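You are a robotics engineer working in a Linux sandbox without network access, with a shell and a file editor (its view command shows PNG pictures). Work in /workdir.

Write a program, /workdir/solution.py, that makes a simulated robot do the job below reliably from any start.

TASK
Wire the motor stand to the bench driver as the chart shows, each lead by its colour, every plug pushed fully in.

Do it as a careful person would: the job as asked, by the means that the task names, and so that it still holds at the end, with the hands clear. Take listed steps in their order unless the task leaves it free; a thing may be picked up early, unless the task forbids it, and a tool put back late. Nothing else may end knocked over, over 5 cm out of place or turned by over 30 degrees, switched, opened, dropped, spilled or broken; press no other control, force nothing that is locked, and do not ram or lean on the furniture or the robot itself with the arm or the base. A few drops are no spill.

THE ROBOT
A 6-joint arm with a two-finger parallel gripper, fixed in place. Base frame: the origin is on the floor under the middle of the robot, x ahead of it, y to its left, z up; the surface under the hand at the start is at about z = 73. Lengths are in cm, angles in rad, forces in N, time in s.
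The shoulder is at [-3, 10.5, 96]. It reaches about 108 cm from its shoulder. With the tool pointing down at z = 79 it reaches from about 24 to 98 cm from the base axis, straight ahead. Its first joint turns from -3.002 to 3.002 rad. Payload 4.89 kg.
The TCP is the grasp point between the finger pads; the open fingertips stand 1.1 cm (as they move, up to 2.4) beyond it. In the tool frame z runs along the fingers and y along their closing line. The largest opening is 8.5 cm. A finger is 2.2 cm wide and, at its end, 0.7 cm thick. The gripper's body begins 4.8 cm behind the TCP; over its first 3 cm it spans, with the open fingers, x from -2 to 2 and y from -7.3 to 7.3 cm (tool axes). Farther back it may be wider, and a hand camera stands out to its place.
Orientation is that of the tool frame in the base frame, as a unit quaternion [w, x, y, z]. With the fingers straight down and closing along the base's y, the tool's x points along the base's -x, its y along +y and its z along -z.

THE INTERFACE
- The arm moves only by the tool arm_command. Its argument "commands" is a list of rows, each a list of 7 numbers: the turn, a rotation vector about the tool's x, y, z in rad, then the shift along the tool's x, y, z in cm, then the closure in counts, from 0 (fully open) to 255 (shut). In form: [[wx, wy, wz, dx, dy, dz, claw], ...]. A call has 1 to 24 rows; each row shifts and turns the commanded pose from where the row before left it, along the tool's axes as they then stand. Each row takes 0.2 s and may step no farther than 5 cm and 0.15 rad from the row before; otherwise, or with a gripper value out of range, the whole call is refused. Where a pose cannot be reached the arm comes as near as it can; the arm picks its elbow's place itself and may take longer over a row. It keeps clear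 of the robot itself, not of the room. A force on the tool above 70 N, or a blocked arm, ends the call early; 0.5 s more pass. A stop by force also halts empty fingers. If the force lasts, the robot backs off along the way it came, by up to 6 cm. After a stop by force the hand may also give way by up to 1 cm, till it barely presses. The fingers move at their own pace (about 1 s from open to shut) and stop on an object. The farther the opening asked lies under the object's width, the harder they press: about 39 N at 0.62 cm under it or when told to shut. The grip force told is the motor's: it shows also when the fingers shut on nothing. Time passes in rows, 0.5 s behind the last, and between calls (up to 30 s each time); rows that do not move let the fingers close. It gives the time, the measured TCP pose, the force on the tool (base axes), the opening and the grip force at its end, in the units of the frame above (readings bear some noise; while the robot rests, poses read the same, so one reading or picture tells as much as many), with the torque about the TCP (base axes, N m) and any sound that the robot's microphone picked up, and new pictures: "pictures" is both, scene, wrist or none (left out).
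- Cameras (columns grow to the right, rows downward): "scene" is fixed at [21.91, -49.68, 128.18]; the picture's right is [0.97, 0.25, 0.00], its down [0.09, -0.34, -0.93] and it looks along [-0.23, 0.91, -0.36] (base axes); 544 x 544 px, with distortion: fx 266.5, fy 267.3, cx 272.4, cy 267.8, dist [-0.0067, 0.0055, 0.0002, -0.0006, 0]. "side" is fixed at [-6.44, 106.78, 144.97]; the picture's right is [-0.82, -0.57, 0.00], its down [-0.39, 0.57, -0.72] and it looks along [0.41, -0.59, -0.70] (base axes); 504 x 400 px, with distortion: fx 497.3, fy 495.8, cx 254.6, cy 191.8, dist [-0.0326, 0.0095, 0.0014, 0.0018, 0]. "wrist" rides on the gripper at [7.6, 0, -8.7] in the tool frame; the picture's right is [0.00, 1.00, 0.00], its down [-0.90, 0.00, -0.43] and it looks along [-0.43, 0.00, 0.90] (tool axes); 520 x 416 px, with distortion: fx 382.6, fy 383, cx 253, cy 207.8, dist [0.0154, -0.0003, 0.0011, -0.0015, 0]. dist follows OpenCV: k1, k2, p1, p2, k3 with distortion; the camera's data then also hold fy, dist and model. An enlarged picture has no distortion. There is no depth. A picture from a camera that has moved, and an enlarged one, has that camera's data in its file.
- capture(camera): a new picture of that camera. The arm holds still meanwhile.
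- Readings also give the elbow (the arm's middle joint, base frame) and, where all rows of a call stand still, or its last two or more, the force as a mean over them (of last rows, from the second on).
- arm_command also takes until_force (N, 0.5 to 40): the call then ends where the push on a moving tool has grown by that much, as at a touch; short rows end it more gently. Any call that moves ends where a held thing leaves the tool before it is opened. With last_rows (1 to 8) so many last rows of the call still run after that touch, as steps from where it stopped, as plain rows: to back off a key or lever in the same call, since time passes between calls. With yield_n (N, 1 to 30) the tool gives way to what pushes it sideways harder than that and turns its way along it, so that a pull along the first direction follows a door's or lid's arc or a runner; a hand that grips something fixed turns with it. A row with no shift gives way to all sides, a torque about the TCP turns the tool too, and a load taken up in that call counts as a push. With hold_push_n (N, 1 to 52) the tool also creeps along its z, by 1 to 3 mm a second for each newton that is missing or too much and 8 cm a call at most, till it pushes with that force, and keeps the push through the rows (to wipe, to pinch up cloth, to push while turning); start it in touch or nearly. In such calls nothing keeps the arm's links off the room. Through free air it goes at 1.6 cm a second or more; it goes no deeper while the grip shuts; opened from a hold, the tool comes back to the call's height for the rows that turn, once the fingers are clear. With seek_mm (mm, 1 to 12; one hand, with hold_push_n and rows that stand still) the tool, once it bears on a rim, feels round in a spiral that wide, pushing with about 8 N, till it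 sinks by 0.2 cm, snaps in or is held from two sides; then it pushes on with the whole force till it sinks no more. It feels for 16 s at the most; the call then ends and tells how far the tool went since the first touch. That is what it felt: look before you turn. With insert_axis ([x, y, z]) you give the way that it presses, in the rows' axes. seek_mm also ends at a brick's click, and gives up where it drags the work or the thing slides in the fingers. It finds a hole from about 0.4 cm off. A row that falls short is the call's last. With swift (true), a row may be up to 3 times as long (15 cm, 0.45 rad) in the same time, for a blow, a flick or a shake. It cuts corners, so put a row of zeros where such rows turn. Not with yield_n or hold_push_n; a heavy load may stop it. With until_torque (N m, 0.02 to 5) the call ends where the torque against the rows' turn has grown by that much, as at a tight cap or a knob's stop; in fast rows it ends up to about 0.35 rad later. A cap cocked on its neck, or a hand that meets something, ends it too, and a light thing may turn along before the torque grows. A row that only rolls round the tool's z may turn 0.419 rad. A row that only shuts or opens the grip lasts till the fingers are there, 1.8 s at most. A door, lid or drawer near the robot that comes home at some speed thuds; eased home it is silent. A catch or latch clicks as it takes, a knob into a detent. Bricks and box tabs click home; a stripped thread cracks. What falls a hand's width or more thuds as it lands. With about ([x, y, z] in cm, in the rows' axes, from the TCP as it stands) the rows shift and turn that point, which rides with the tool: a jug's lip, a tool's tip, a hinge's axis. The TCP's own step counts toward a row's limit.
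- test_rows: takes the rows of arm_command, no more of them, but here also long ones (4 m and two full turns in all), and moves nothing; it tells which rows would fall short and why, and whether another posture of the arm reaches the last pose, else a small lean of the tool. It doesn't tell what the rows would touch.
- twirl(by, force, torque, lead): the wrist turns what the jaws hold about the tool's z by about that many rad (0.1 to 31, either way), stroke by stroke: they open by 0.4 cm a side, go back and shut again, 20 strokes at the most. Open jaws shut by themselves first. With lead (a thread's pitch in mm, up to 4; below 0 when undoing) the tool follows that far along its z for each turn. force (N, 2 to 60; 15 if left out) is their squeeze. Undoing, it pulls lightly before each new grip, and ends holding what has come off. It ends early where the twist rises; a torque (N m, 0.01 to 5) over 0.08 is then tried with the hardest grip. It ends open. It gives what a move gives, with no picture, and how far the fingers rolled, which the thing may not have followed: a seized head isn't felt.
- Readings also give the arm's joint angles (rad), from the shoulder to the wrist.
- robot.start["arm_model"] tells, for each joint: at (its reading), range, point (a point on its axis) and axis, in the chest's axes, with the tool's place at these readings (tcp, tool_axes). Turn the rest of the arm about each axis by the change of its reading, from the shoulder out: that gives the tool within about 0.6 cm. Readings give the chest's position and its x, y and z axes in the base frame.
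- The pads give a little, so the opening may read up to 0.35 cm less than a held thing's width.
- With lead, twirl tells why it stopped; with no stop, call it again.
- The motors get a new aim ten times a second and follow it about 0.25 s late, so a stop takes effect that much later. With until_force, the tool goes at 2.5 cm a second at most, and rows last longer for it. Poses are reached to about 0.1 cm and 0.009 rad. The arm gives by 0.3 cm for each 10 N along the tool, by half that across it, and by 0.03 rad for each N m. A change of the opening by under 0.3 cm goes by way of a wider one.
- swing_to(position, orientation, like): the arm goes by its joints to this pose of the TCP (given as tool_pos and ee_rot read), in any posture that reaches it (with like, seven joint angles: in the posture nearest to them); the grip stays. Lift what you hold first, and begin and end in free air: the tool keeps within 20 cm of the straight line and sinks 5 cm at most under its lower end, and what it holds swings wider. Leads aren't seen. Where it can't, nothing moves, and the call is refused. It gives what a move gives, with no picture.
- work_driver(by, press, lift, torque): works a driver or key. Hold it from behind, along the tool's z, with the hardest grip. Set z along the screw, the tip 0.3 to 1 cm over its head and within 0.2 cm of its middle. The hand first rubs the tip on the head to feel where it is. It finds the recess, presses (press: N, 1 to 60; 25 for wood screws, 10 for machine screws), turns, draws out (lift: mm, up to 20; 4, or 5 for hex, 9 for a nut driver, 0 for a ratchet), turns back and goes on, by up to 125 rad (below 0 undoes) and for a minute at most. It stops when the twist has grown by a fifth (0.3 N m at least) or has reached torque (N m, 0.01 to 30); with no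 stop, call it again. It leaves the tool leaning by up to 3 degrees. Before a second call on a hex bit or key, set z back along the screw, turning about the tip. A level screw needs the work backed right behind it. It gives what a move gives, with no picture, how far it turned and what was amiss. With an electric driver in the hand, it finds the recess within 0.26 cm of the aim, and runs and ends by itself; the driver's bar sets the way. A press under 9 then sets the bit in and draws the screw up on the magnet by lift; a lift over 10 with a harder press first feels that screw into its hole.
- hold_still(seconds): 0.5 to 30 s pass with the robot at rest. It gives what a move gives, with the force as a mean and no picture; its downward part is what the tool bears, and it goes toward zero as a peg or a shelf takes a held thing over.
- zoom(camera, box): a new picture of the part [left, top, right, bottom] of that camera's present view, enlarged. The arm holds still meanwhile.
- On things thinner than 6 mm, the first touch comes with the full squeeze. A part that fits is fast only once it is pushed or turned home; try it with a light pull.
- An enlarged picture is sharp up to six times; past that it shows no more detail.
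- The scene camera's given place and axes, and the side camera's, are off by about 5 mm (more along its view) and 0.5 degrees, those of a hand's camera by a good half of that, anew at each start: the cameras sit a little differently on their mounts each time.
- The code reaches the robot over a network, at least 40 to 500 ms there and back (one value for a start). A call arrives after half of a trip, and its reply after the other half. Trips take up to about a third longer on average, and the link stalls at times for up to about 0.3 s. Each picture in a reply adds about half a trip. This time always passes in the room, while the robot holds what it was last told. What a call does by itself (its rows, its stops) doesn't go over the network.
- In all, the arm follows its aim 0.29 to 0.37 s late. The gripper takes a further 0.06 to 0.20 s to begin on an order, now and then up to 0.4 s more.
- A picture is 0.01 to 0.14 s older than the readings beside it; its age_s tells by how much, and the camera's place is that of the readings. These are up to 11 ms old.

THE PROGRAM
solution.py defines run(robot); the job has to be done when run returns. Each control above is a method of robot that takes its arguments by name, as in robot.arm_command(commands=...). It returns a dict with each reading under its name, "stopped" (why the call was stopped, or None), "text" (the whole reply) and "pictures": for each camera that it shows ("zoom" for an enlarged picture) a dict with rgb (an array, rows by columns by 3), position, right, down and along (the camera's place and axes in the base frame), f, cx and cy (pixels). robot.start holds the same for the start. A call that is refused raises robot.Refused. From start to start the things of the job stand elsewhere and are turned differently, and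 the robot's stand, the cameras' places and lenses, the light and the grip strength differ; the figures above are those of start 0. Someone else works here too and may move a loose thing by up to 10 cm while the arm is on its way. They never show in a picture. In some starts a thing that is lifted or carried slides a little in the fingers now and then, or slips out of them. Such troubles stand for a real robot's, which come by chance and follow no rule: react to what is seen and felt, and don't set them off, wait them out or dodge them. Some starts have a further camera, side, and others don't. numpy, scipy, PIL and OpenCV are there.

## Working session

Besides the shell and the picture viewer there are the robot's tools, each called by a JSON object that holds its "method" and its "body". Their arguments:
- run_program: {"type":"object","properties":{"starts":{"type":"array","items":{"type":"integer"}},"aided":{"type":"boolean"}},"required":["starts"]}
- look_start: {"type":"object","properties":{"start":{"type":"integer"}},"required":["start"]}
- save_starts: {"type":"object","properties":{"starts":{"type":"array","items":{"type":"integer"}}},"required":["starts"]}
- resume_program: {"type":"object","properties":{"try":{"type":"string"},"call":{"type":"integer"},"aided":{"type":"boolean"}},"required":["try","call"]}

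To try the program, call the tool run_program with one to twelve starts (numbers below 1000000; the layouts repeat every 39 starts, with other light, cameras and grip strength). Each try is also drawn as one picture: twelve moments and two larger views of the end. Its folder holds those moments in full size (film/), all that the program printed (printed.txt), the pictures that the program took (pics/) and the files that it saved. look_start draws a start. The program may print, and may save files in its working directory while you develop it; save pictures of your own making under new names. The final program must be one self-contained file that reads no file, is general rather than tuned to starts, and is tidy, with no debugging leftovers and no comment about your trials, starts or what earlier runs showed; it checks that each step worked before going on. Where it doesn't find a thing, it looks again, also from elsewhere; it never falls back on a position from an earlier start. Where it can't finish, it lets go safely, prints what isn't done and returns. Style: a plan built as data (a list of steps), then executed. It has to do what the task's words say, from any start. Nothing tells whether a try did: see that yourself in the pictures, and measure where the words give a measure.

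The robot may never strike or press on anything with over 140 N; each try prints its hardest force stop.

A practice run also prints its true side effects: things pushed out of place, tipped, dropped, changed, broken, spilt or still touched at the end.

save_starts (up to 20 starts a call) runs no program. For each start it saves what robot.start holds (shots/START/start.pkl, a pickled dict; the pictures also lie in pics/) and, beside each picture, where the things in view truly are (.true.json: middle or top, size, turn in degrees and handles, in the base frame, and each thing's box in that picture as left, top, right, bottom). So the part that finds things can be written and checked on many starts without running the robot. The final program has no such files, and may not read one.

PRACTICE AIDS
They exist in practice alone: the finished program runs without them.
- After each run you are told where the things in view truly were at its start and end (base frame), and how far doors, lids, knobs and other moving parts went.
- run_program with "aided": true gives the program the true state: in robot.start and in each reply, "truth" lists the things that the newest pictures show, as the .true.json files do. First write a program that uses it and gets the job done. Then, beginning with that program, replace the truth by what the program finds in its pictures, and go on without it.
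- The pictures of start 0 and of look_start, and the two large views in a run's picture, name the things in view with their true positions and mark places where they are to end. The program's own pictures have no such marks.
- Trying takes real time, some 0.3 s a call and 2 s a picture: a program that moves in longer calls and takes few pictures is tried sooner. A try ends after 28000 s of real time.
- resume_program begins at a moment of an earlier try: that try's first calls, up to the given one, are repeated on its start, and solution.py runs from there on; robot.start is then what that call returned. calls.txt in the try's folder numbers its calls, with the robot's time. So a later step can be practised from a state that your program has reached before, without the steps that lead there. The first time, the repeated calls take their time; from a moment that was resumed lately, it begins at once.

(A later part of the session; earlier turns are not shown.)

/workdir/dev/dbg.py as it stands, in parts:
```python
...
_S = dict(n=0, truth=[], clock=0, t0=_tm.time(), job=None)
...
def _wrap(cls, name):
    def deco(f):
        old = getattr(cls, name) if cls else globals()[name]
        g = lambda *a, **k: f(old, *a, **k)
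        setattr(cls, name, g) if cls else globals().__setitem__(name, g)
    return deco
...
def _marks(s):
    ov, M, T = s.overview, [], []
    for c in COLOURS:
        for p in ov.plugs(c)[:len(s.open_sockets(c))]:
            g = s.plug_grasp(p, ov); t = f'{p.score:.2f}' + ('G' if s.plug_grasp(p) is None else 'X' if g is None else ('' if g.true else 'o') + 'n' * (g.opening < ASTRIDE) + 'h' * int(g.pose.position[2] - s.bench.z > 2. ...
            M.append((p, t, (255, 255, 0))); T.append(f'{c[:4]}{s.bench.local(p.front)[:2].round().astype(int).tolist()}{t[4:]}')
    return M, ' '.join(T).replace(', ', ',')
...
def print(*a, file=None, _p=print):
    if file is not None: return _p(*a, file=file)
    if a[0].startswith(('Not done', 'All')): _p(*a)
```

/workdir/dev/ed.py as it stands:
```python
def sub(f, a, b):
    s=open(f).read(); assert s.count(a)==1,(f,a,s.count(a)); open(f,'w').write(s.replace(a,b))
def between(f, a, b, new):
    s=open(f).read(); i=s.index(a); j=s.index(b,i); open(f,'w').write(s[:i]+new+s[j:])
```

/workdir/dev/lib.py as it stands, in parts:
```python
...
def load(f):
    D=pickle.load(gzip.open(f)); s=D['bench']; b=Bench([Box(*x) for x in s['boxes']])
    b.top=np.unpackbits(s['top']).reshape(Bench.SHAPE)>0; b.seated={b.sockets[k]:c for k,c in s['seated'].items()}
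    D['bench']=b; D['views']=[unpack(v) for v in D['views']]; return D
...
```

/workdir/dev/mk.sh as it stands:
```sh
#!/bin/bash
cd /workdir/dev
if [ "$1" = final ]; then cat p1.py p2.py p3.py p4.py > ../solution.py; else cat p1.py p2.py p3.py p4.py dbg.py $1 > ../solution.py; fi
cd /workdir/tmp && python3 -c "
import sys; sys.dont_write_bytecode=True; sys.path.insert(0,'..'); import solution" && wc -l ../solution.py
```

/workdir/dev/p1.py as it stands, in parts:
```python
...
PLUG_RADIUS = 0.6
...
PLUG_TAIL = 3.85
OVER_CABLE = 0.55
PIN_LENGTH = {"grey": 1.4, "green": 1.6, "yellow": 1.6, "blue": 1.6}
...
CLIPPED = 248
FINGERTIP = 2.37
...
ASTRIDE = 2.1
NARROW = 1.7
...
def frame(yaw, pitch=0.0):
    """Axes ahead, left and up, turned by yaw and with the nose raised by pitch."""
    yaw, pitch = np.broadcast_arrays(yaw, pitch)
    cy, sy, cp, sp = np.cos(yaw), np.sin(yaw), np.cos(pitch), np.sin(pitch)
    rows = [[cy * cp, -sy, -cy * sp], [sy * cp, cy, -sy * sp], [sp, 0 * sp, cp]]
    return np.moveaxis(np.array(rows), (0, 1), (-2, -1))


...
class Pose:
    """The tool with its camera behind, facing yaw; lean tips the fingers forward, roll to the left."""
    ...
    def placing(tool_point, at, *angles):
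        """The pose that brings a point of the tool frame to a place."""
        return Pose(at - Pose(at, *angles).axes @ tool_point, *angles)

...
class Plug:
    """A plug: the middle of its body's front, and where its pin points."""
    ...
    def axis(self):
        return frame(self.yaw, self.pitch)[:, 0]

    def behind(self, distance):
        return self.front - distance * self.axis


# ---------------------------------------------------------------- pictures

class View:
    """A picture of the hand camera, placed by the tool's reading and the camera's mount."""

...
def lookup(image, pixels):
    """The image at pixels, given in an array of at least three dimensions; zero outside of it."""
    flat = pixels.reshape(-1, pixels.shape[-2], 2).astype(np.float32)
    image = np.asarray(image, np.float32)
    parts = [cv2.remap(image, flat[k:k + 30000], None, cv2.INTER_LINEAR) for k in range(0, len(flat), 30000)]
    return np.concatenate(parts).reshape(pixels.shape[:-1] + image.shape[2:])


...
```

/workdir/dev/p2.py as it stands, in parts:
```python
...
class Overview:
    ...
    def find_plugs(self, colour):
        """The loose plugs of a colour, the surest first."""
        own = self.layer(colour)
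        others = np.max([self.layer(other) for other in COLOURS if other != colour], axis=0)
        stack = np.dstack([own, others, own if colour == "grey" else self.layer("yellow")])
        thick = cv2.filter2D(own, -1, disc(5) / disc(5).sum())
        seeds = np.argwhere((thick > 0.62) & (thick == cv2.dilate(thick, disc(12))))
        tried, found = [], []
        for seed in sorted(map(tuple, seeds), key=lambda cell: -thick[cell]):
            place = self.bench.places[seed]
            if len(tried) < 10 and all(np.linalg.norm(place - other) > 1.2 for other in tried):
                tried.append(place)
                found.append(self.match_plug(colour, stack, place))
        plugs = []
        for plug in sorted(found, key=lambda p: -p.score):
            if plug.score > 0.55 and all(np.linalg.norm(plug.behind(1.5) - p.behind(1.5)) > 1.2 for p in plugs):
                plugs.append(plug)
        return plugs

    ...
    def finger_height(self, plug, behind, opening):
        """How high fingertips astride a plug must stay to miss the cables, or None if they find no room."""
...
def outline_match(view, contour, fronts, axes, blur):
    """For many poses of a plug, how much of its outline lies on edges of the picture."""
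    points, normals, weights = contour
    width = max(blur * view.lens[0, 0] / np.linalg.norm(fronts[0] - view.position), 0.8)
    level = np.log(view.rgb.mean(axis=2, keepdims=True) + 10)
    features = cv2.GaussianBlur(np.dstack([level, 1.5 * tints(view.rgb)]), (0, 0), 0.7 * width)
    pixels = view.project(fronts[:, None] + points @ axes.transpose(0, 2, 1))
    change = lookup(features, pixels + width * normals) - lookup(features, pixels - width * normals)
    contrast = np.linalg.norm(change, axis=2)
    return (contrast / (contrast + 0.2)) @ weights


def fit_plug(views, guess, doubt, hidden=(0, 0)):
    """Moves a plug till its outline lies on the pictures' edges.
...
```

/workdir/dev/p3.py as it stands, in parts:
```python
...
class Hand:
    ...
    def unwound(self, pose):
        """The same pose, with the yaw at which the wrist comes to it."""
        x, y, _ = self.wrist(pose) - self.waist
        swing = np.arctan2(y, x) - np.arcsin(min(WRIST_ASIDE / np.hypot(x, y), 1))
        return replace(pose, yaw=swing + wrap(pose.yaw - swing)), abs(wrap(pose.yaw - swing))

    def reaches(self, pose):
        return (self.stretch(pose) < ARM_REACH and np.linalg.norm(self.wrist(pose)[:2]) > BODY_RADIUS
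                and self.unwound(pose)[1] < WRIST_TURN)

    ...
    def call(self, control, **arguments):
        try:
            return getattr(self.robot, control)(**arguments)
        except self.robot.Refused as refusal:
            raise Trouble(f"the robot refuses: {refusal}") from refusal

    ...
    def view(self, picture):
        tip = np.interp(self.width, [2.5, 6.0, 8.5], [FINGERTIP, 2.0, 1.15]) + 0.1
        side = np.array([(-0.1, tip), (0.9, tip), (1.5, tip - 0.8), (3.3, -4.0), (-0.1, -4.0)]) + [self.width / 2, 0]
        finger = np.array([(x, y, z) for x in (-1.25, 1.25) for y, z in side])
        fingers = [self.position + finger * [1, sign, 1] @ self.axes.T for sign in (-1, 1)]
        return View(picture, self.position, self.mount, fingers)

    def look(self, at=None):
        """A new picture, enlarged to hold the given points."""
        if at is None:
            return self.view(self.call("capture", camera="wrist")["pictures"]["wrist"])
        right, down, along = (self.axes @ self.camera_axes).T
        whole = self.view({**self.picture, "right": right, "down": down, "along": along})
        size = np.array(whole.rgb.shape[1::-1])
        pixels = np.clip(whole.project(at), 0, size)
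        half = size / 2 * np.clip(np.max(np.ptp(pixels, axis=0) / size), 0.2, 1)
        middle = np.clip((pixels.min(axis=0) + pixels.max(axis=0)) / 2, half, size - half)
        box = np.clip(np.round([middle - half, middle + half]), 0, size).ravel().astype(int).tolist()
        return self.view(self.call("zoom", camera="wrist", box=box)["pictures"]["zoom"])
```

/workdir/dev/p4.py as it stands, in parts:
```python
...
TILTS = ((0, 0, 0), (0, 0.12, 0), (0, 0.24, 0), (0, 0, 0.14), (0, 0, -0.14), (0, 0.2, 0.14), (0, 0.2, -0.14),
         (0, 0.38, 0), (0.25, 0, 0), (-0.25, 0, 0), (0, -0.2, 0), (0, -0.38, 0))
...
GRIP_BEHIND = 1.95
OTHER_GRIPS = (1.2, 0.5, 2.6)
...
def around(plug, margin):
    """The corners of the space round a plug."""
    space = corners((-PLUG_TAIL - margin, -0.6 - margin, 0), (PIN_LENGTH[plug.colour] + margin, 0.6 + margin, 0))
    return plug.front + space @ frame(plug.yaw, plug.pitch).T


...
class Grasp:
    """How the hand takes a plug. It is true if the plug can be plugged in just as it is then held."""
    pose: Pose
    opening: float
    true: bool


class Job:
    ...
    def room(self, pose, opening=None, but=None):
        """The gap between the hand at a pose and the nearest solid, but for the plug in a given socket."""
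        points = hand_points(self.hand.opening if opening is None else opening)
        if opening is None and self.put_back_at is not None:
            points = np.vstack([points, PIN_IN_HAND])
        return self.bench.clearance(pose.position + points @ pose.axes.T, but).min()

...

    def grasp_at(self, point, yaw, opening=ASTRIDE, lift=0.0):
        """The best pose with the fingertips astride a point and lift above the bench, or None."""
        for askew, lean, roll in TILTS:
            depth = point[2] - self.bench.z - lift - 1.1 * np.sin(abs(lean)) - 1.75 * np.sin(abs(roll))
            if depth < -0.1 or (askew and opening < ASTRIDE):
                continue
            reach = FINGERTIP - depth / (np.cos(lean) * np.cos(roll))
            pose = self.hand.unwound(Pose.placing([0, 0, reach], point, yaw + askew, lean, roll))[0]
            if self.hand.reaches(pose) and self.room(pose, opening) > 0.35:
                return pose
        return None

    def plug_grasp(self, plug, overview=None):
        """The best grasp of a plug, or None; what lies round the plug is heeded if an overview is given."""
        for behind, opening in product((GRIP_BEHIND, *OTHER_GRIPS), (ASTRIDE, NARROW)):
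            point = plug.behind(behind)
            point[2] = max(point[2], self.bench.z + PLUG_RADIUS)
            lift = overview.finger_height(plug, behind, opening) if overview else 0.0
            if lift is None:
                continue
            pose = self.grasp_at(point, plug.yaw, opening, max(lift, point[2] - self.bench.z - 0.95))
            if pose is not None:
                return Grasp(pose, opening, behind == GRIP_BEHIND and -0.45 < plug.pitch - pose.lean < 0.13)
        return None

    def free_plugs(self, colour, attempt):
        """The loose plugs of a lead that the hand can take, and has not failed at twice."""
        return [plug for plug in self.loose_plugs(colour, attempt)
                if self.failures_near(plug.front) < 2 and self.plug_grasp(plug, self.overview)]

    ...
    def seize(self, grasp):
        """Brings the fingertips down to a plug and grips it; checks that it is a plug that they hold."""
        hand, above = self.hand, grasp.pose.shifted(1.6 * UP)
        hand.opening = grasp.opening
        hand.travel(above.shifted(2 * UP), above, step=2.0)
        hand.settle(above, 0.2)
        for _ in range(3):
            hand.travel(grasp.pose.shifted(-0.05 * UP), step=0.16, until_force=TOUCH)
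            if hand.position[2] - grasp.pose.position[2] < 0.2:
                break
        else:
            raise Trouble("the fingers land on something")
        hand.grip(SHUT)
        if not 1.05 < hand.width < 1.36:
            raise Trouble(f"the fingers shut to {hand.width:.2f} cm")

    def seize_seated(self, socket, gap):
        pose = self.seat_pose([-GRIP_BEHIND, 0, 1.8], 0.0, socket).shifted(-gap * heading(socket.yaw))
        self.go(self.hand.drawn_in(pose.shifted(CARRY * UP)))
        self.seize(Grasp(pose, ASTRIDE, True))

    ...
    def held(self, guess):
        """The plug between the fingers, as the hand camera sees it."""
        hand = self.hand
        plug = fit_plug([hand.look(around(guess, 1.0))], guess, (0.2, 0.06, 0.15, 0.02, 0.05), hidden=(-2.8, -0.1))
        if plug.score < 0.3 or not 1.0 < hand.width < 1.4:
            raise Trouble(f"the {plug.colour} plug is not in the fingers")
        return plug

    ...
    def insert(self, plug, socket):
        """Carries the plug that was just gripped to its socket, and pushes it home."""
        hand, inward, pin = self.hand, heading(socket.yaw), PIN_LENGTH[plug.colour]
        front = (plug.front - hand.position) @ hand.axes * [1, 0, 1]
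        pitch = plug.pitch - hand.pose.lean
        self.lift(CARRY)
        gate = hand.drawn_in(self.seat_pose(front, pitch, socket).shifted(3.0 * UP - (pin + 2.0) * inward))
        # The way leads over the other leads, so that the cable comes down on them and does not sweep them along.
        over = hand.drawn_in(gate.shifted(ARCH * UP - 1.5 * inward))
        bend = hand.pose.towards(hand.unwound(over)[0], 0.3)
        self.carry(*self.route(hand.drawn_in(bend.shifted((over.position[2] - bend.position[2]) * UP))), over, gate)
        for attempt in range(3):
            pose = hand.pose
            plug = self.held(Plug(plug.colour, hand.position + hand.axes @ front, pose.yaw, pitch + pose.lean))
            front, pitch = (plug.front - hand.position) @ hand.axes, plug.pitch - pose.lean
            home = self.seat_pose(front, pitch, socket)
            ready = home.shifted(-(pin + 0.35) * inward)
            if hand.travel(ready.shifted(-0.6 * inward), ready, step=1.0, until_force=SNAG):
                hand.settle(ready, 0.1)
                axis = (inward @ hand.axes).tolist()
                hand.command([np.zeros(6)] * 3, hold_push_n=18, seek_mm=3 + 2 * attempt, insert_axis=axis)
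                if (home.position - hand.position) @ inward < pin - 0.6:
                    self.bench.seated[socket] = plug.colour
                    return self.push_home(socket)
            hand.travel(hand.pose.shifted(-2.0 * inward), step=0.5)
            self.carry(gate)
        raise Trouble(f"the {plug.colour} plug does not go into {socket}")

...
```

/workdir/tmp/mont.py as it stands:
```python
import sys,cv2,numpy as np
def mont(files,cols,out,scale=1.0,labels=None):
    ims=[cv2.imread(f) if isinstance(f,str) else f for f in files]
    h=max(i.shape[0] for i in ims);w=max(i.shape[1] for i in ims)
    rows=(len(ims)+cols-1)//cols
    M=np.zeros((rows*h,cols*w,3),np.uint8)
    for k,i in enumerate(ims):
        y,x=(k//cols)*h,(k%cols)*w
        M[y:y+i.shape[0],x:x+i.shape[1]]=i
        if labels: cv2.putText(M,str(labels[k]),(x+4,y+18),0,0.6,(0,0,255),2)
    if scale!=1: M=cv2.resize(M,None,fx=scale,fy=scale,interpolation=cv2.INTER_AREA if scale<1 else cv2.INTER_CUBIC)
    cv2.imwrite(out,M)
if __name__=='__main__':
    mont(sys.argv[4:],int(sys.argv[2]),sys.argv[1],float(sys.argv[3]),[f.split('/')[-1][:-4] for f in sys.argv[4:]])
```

```bash
cd /workdir; cat > tmp/held.py <<'E'
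import glob,re,sys,numpy as np
for f in sorted(glob.glob(f'/workdir/runs/{sys.argv[1]}/log.txt')):
    H=[];E=[];G=[];bad=[]
    for l in open(f):
        m=re.search(r'fit#(\d+) (\w+) moved \[(.*?)\] z (\S+) yaw (\S+) pitch (\S+) score (\S+)(?: truth-est \[(.*?)\] tilt (\S+))?',l)
        if not m: continue
        z,s=float(m.group(4)),float(m.group(7))
        (H if z>5 else G if z>3.5 else E).append(s)
        if z>5 and m.group(8):
            e=np.array(m.group(8).split(),float); dt=float(m.group(9))-90-np.degrees(float(m.group(6)))
            if abs(e[1:]).max()>0.2 or abs(e[0])>0.3 or abs(dt)>5: bad.append((m.group(1),s,e.tolist(),round(dt)))
    print(f.split('/')[-2],*[f'{n} {min(X):.2f}/{np.median(X):.2f}' for n,X in (('held',H),('exam',E),('gap',G)) if X],bad)
E
python3 tmp/held.py '01[68]*'
```

```text
016_start1 held 0.48/0.69 exam 0.39/0.71 gap 0.39/0.78 [('33', 0.7, [-0.25, 0.04, 0.25], -3)]
016_start2 held 0.55/0.72 exam 0.45/0.73 gap 0.46/0.79 []
016_start22 held 0.50/0.69 exam 0.40/0.72 gap 0.42/0.78 []
016_start30 held 0.46/0.69 exam 0.41/0.55 gap 0.47/0.79 [('19', 0.51, [-0.26, -0.12, 0.24], -1)]
016_start33 held 0.55/0.73 exam 0.45/0.74 gap 0.46/0.81 []
016_start36 held 0.43/0.69 exam 0.43/0.74 gap 0.44/0.76 []
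016_start5 held 0.44/0.71 exam 0.44/0.74 gap 0.47/0.80 [('5', 0.49, [-0.71, 0.01, -0.35], 3), ('9', 0.44, [-0.16, -0.02, 0.27], -1)]
016_start6 held 0.42/0.71 exam 0.42/0.69 gap 0.43/0.77 [('5', 0.42, [-0.49, 0.04, -0.44], 1), ('65', 0.71, [-0.14, -0.08, 0.28], -2)]
016_start7 held 0.50/0.69 exam 0.39/0.71 gap 0.40/0.77 [('37', 0.71, [-0.14, -0.01, 0.26], -2), ('49', 0.67, [-0.07, 0.01, 0.21], -2)]
018_start1 held 0.46/0.68 exam 0.39/0.71 gap 0.39/0.74 []
018_start15 held 0.44/0.70 exam 0.41/0.72 gap 0.44/0.77 []
018_start22 held 0.49/0.68 exam 0.41/0.72 gap 0.42/0.78 []
018_start24 held 0.69/0.69 exam 0.20/0.74 gap 0.74/0.76 []
018_start30 held 0.44/0.71 exam 0.43/0.76 gap 0.47/0.81 [('9', 0.44, [-0.33, -0.15, 0.27], -1)]
018_start33 held 0.43/0.72 exam 0.44/0.73 gap 0.45/0.80 [('11', 0.43, [-0.46, 0.03, -0.28], 0), ('19', 0.74, [-0.16, -0.07, 0.21], -2)]
018_start36 held 0.46/0.71 exam 0.45/0.73 gap 0.41/0.76 [('9', 0.47, [-0.37, -0.06, -0.71], 6)]
018_start6 held 0.44/0.71 exam 0.44/0.72 gap 0.43/0.78 [('7', 0.51, [-0.21, -0.02, 0.21], -1), ('28', 0.69, [-0.15, -0.05, 0.24], -2)]
018_start7 held 0.42/0.69 exam 0.39/0.69 gap 0.42/0.78 [('13', 0.71, [-0.1, -0.06, 0.21], -1)]
018_start8 held 0.47/0.69 exam 0.43/0.73 gap 0.41/0.79 [('17', 0.51, [-0.15, -0.08, 0.19], 26), ('18', 0.56, [0.08, -0.04, 0.1], 30), ('19', 0.6, [0.14, -0.07, -0.02], 26)]
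```

```bash
cd /workdir/runs; for x in "018_start36 9" "016_start5 5" "016_start6 5" "018_start33 11"; do set -- $x; grep -B3 -A4 "fit#$2 " $1/log.txt | grep -v "stop.*changed by as much" | sed -e 's/stopped in row/row/; s/; the commanded pose.*\[/ [/' | cut -c1-170; echo; done; cd ../tmp; python3 - <<'E'
from mont import mont
import cv2,glob
g=lambda s,n: cv2.imread(glob.glob(f'/workdir/runs/{s}/d{n:03d}_*.jpg')[0])
L=[('018_start36',9),('016_start5',5),('016_start6',5),('018_start33',11),('018_start30',9),('016_start5',9)]
mont([g(*x) for x in L],3,'m1.png',1,[str(x) for x in L])
E
```

```text
[287|411]   fit#8 grey moved [-0.06  0.   -0.01] z 0.69 yaw 0.24 pitch -0.01 score 0.48 truth-est [-0.13 -0.02 -0.12] tilt 90
[299|419]   seize [-0.11  0.06  0.01] z 75.60 lean 0.24 roll 0.00 yaw 0.24 open 2.10 width 1.20
[317|475]   fit#9 grey moved [0.3  0.03 0.47] z 7.32 yaw -0.02 pitch -0.10 score 0.47 truth-est [-0.37 -0.06 -0.71] tilt 90
[329|499]    stop [51.66 62.77 78.81] F [-7.96 -0.45  1.  ] w 1.2 row 3: it sank and bears again, or is held from two sides []
[337|510]   pressed [ 0.58 -0.02]
[339|513]   fit#10 grey moved [0.28 0.02 0.01] z 4.00 yaw 0.00 pitch -0.01 score 0.41 truth-est [-0.17 -0.09 -0.03] tilt 91

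[151|229]   fit#4 grey moved [ 0.03 -0.01 -0.13] z 0.57 yaw -1.53 pitch 0.01 score 0.45 truth-est [-0.16 -0.01  0.05] tilt 90
[161|234]   seize [-0.04 -0.06  0.01] z 75.76 lean 0.20 roll 0.14 yaw -1.53 open 2.10 width 1.24
[171|249]   fit#5 grey moved [ 0.55 -0.02  0.36] z 7.42 yaw -0.02 pitch -0.06 score 0.49 truth-est [-0.71  0.01 -0.35] tilt 90
[182|264]    stop [42.23 52.79 79.13] F [-6.76 -0.26  1.32] w 1.24 row 3: it sank and bears again, or is held from two sides ['heard: snap']
[190|270]   pressed [ 0.24 -0.09]
[192|273]   fit#6 grey moved [0.24 0.02 0.01] z 3.98 yaw -0.00 pitch -0.01 score 0.48 truth-est [-0.09 -0.03  0.02] tilt 90

[101|147] map#3 grey[-21,23] grey[-8,-15] gree[-4,-23] gree[-8,18] yell[-9,-28] yell[-16,12]o2.6 blue[-17,24] blue[-18,-18]
[124|160]   fit#4 grey moved [-0.02  0.01 -0.03] z 0.67 yaw 1.68 pitch 0.01 score 0.44 truth-est [-0.1  -0.1  -0.03] tilt 90
[135|168]   seize [ 0.1  -0.08  0.09] z 75.54 lean 0.12 roll 0.00 yaw 1.68 open 2.10 width 1.20
[151|195]   fit#5 grey moved [ 0.46 -0.01  0.4 ] z 7.46 yaw -0.01 pitch -0.02 score 0.42 truth-est [-0.49  0.04 -0.44] tilt 90
[165|211]    stop [47.34 70.04 78.89] F [-7.   -0.55  0.78] w 1.2 row 3: it sank and bears again, or is held from two sides ['heard: snap']
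[174|219]   pressed [0.23 0.01]
[176|222]   fit#6 grey moved [0.22 0.04 0.01] z 4.01 yaw -0.01 pitch -0.01 score 0.44 truth-est [-0.1  -0.06  0.01] tilt 90

[317|394] map#9 grey[-9,-24] gree[-10,23] gree[-13,-18]h yell[-13,9] yell[-15,-32] blue[-17,15] blue[-16,-26]h
[334|413]   fit#10 grey moved [-0.03  0.   -0.08] z 0.62 yaw -1.24 pitch -0.21 score 0.49 truth-est [-0.07  0.03  0.04] tilt 78
[345|420]   seize [0.15 0.02 0.05] z 75.49 lean 0.00 roll 0.00 yaw -1.24 open 2.10 width 1.19
[363|456]   fit#11 grey moved [ 0.38 -0.08  0.33] z 7.11 yaw -0.01 pitch 0.04 score 0.43 truth-est [-0.46  0.03 -0.28] tilt 92
[374|476]    stop [52.43 47.81 78.56] F [-6.95 -0.44  1.37] w 1.19 row 3: it sank and bears again, or is held from two sides ['heard: snap']
[382|484]   pressed [ 0.32 -0.15]
[384|487]   fit#12 grey moved [0.21 0.04 0.  ] z 4.00 yaw -0.01 pitch -0.02 score 0.46 truth-est [-0.1  -0.02 -0.01] tilt 89
```

View /workdir/tmp/m1.png

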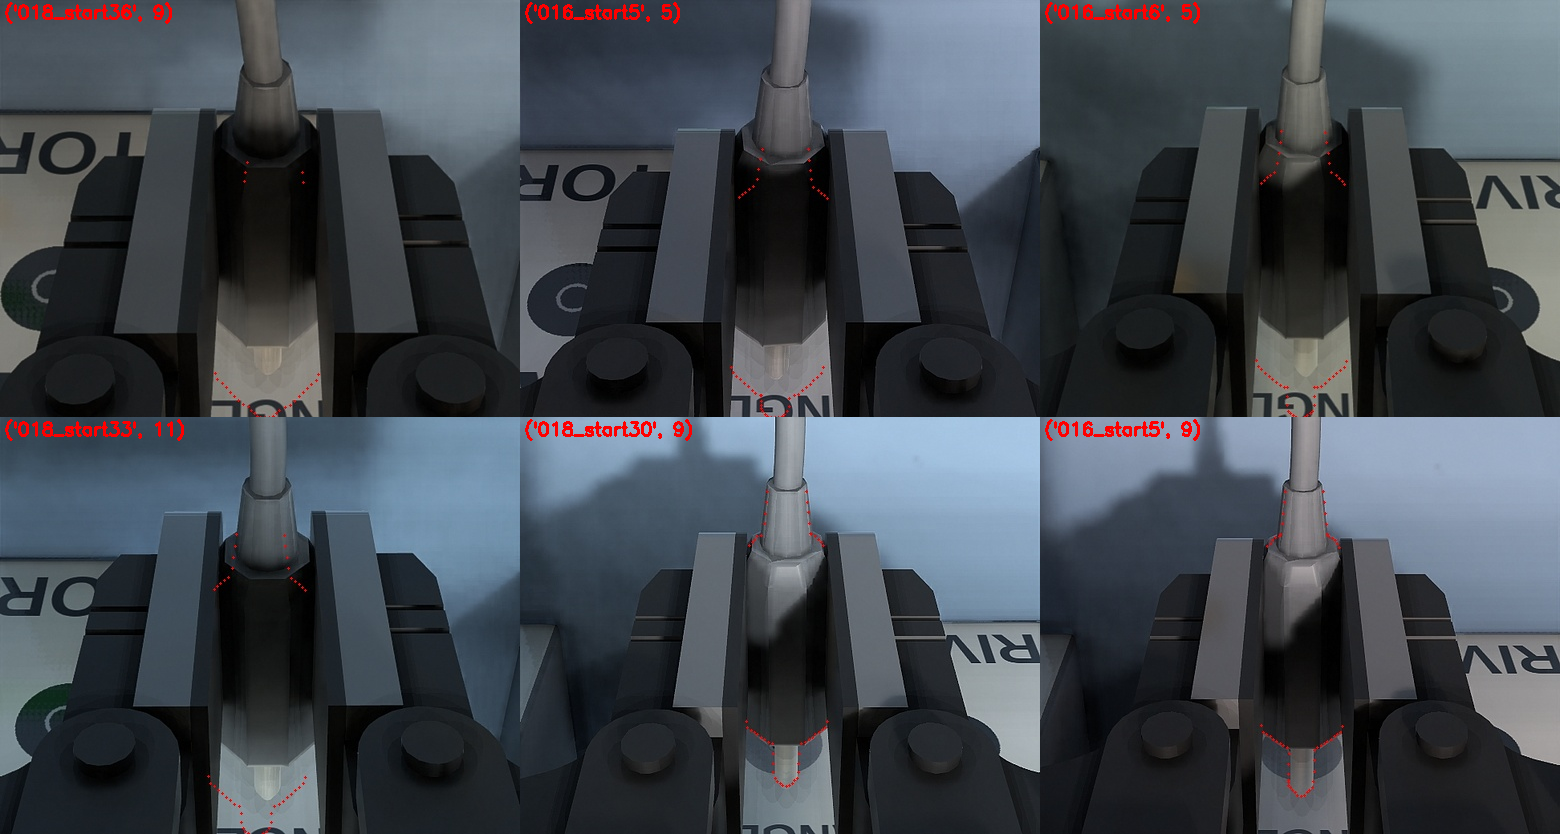

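```bash
cd /workdir/dev; python3 - <<'E'
from ed import *
sub('p2.py','''    change = lookup(features, pixels + width * normals) - lookup(features, pixels - width * normals)
    contrast = np.linalg.norm(change, axis=2)
''','''    last = np.array(features.shape[1::-1]) - 1
    outside, inside = (lookup(features, np.clip(pixels + side * normals, 0, last)) for side in (width, -width))
    contrast = np.linalg.norm(outside - inside, axis=2)
''')
sub('p1.py','''        return self.front - distance * self.axis
''','''        return self.front - distance * self.axis

    def tipped(self, by, pivot):
        """The plug with its nose raised by an angle, about a point pivot behind its front."""
        tipped = replace(self, front=self.behind(pivot), pitch=self.pitch + by)
        return replace(tipped, front=tipped.behind(-pivot))
''')
E
cat > t22.py <<'E'
from lib import *
import random
F=sorted(glob.glob('../runs/01[68]*/held*.pkz')); R=[]
for f in F:
    D=load(f); g=Plug(*D['guess']); v=D['views'][0]
    if g.colour!='grey' and 'start8/held01' not in f and hash(f)%4: continue
    T=min((t for t in v.truth if t['name']==g.colour+' plug'),key=lambda t:np.linalg.norm(t['centre']-g.front),default=None)
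    if T is None: continue
    t0=time.time(); fits=[fit_plug([v],g.tipped(by,GRIP_BEHIND),(0.2,0.06,0.15,0.02,0.05),(-2.8,-0.1)) for by in (0,0.25,-0.25,0.5)]
    tp=np.radians(T['tilt']-90); tip=np.array(T['centre'])+(0.7+1.6)*frame(g.yaw,tp)[:,0]
    err=lambda p:((p.behind(-1.6)-tip)@frame(g.yaw))
    R.append((f[8:-4],g.colour,err(g),[err(p) for p in fits],[p.score for p in fits],[p.pitch-g.pitch for p in fits],tp-g.pitch))
pickle.dump(R,open('/tmp/held.pk','wb')); print(time.time()-t0)
E
PYTHONHASHSEED=0 python3 t22.py; python3 - <<'E'
import pickle,numpy as np
np.set_printoptions(precision=2,suppress=True,linewidth=170)
R=pickle.load(open('/tmp/held.pk','rb'))
for grey in (True,False):
    S=[r for r in R if (r[1]=='grey')==grey and abs(r[6])<0.2]
    for n,E in (('prior',[r[2] for r in S]),('fit0',[r[3][0] for r in S])):
        E=np.array(E); print(grey,len(S),n,'mean',E.mean(0),'sd',E.std(0),'max',np.abs(E).max(0))
    print(' advantage of tipped',np.sort([max(r[4][1:])-r[4][0] for r in S])[-6:])
for r in R:
    if abs(r[6])>0.1: print(r[0],round(r[6],2),np.array(r[4]),np.array(r[5]),np.array(r[3])[:,2])
E
```

```text
1.5808372497558594
True 35 prior mean [ 0.08 -0.   -0.  ] sd [0.06 0.03 0.11] max [0.24 0.06 0.28]
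True 35 fit0 mean [ 0.15  0.04 -0.1 ] sd [0.09 0.05 0.12] max [0.33 0.16 0.49]
 advantage of tipped [-0.01  0.04  0.11  0.14  0.14  0.16]
False 30 prior mean [ 0.02 -0.   -0.06] sd [0.06 0.04 0.08] max [0.15 0.07 0.25]
False 30 fit0 mean [ 0.06  0.02 -0.04] sd [0.08 0.06 0.08] max [0.25 0.13 0.17]
 advantage of tipped [-0.13 -0.12 -0.09 -0.05 -0.04 -0.02]
016_start33/held007 -0.11 [0.56 0.42 0.41 0.37] [-0.08  0.17 -0.29  0.54] [-0.12  1.03 -0.51  1.74]
018_start36/held026 0.12 [0.73 0.68 0.55 0.42] [ 0.13  0.12 -0.21  0.47] [-0.04  0.08 -1.1   1.68]
018_start8/held017 0.51 [0.51 0.63 0.63 0.64] [ 0.05  0.26 -0.17  0.55] [-1.19 -0.65 -2.2   0.04]
018_start8/held018 0.53 [0.56 0.63 0.62 0.65] [-0.    0.26 -0.25  0.5 ] [-1.24 -0.7  -2.21  0.02]
018_start8/held019 0.49 [0.6  0.6  0.62 0.52] [ 0.04  0.23 -0.25  0.46] [-0.96 -0.54 -2.07  0.63]
```

```bash
cd /workdir/dev; python3 - <<'E'
from ed import *
between('p1.py','''
    def tipped(''','''

# ---------------------------------------------------------------- pictures''','')
sub('p1.py','OVER_CABLE = 0.55','OVER_CABLE = 0.48')
sub('p2.py','plug.score > 0.55','plug.score > 0.6')
between('p3.py','    def look(self, at=None):','        right, down, along =','''    def shoot(self, control, name, **arguments):
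        """A new picture; while it comes out overexposed, a few more are taken, and the darkest is kept."""
        pictures = []
        while len(pictures) < 6 and all(np.mean(picture["rgb"][..., 1] > CLIPPED) > 0.3 for picture in pictures):
            pictures.append(self.call(control, camera="wrist", **arguments)["pictures"][name])
        return self.view(min(pictures, key=lambda picture: picture["rgb"].mean()))

    def look(self, at=None):
        """A new picture, enlarged to hold the given points."""
        if at is None:
            return self.shoot("capture", "wrist")
''')
sub('p3.py','''return self.view(self.call("zoom", camera="wrist", box=box)["pictures"]["zoom"])''','''return self.shoot("zoom", "zoom", box=box)''')
sub('p4.py','''    """How the hand takes a plug. It is true if the plug can be plugged in just as it is then held."""
    pose: Pose
    opening: float
    true: bool
''','''    """How the hand takes a plug: its fingertips reach depth below the plug's axis.

    A grasp is true if the plug can be plugged in just as it is then held.
    """
    pose: Pose
    opening: float
    depth: float
    true: bool = True
''')
between('p4.py','    def grasp_at(','    def free_plugs(','''    def grasp_at(self, point, yaw, opening=ASTRIDE, lift=0.0):
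        """The best grasp with the fingertips astride a point and lift above the bench, or None."""
        for askew, lean, roll in TILTS:
            depth = point[2] - self.bench.z - np.hypot(lift, 1.1 * np.sin(abs(lean)) + 1.75 * np.sin(abs(roll)))
            if depth < 0.04 or (askew and opening < ASTRIDE):
                continue
            reach = FINGERTIP - depth / (np.cos(lean) * np.cos(roll))
            pose = self.hand.unwound(Pose.placing([0, 0, reach], point, yaw + askew, lean, roll))[0]
            if self.hand.reaches(pose) and self.room(pose, opening) > 0.35:
                return Grasp(pose, opening, depth)
        return None

    def plug_grasp(self, plug, overview=None):
        """The best grasp of a plug, or None; what lies round the plug is heeded if an overview is given."""
        for behind, opening in product((GRIP_BEHIND, *OTHER_GRIPS), (ASTRIDE, NARROW)):
            point = plug.behind(behind)
            point[2] = max(point[2], self.bench.z + PLUG_RADIUS)
            lift = overview.finger_height(plug, behind, opening) if overview else 0.0
            if lift is None:
                continue
            grasp = self.grasp_at(point, plug.yaw, opening, max(lift, point[2] - self.bench.z - 0.95))
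            if grasp is not None:
                return replace(grasp, true=behind == GRIP_BEHIND and -0.45 < plug.pitch - grasp.pose.lean < 0.13)
        return None

''')
sub('p4.py','if hand.position[2] - grasp.pose.position[2] < 0.2:','if hand.position[2] - grasp.pose.position[2] < min(grasp.depth + 0.03, 0.2):')
sub('p4.py','self.seize(Grasp(pose, ASTRIDE, True))','self.seize(Grasp(pose, ASTRIDE, FINGERTIP - 1.8))')
sub('p4.py','hand.look(around(guess, 1.0))','hand.look(around(guess, 1.6))')
sub('p4.py','''        for attempt in range(3):
            pose = hand.pose''','''        for seek in (3, 6):
            pose = hand.pose''')
sub('p4.py','seek_mm=3 + 2 * attempt','seek_mm=seek')
sub('dbg.py',"int(g.pose.position[2] - s.bench.z > 2.85)","int(g.depth < 0.13)")
E
sed -n '/^class Plug/,/^class View/p' p1.py; ./mk.sh
```

```text
class Plug:
    """A plug: the middle of its body's front, and where its pin points."""
    colour: str
    front: np.ndarray
    yaw: float
    pitch: float = 0.0
    score: float = 0.0

    @property
    def axis(self):
        return frame(self.yaw, self.pitch)[:, 0]

    def behind(self, distance):
        return self.front - distance * self.axis


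# ---------------------------------------------------------------- pictures

class View:
1484 ../solution.py
```

```bash
cd /workdir/dev; cat >> dbg.py <<'E'
class _Enough(BaseException): pass
@_wrap(Hand, 'call')
def _(old, s, c, **k):
    if _S['clock'] > 1500: raise _Enough()
    return old(s, c, **k)
@_wrap(None, 'run')
def _(old, r):
    try: old(r)
    except _Enough: print('Not done: cut off by the debug limit')
E
./mk.sh
```

```text
1493 ../solution.py
```

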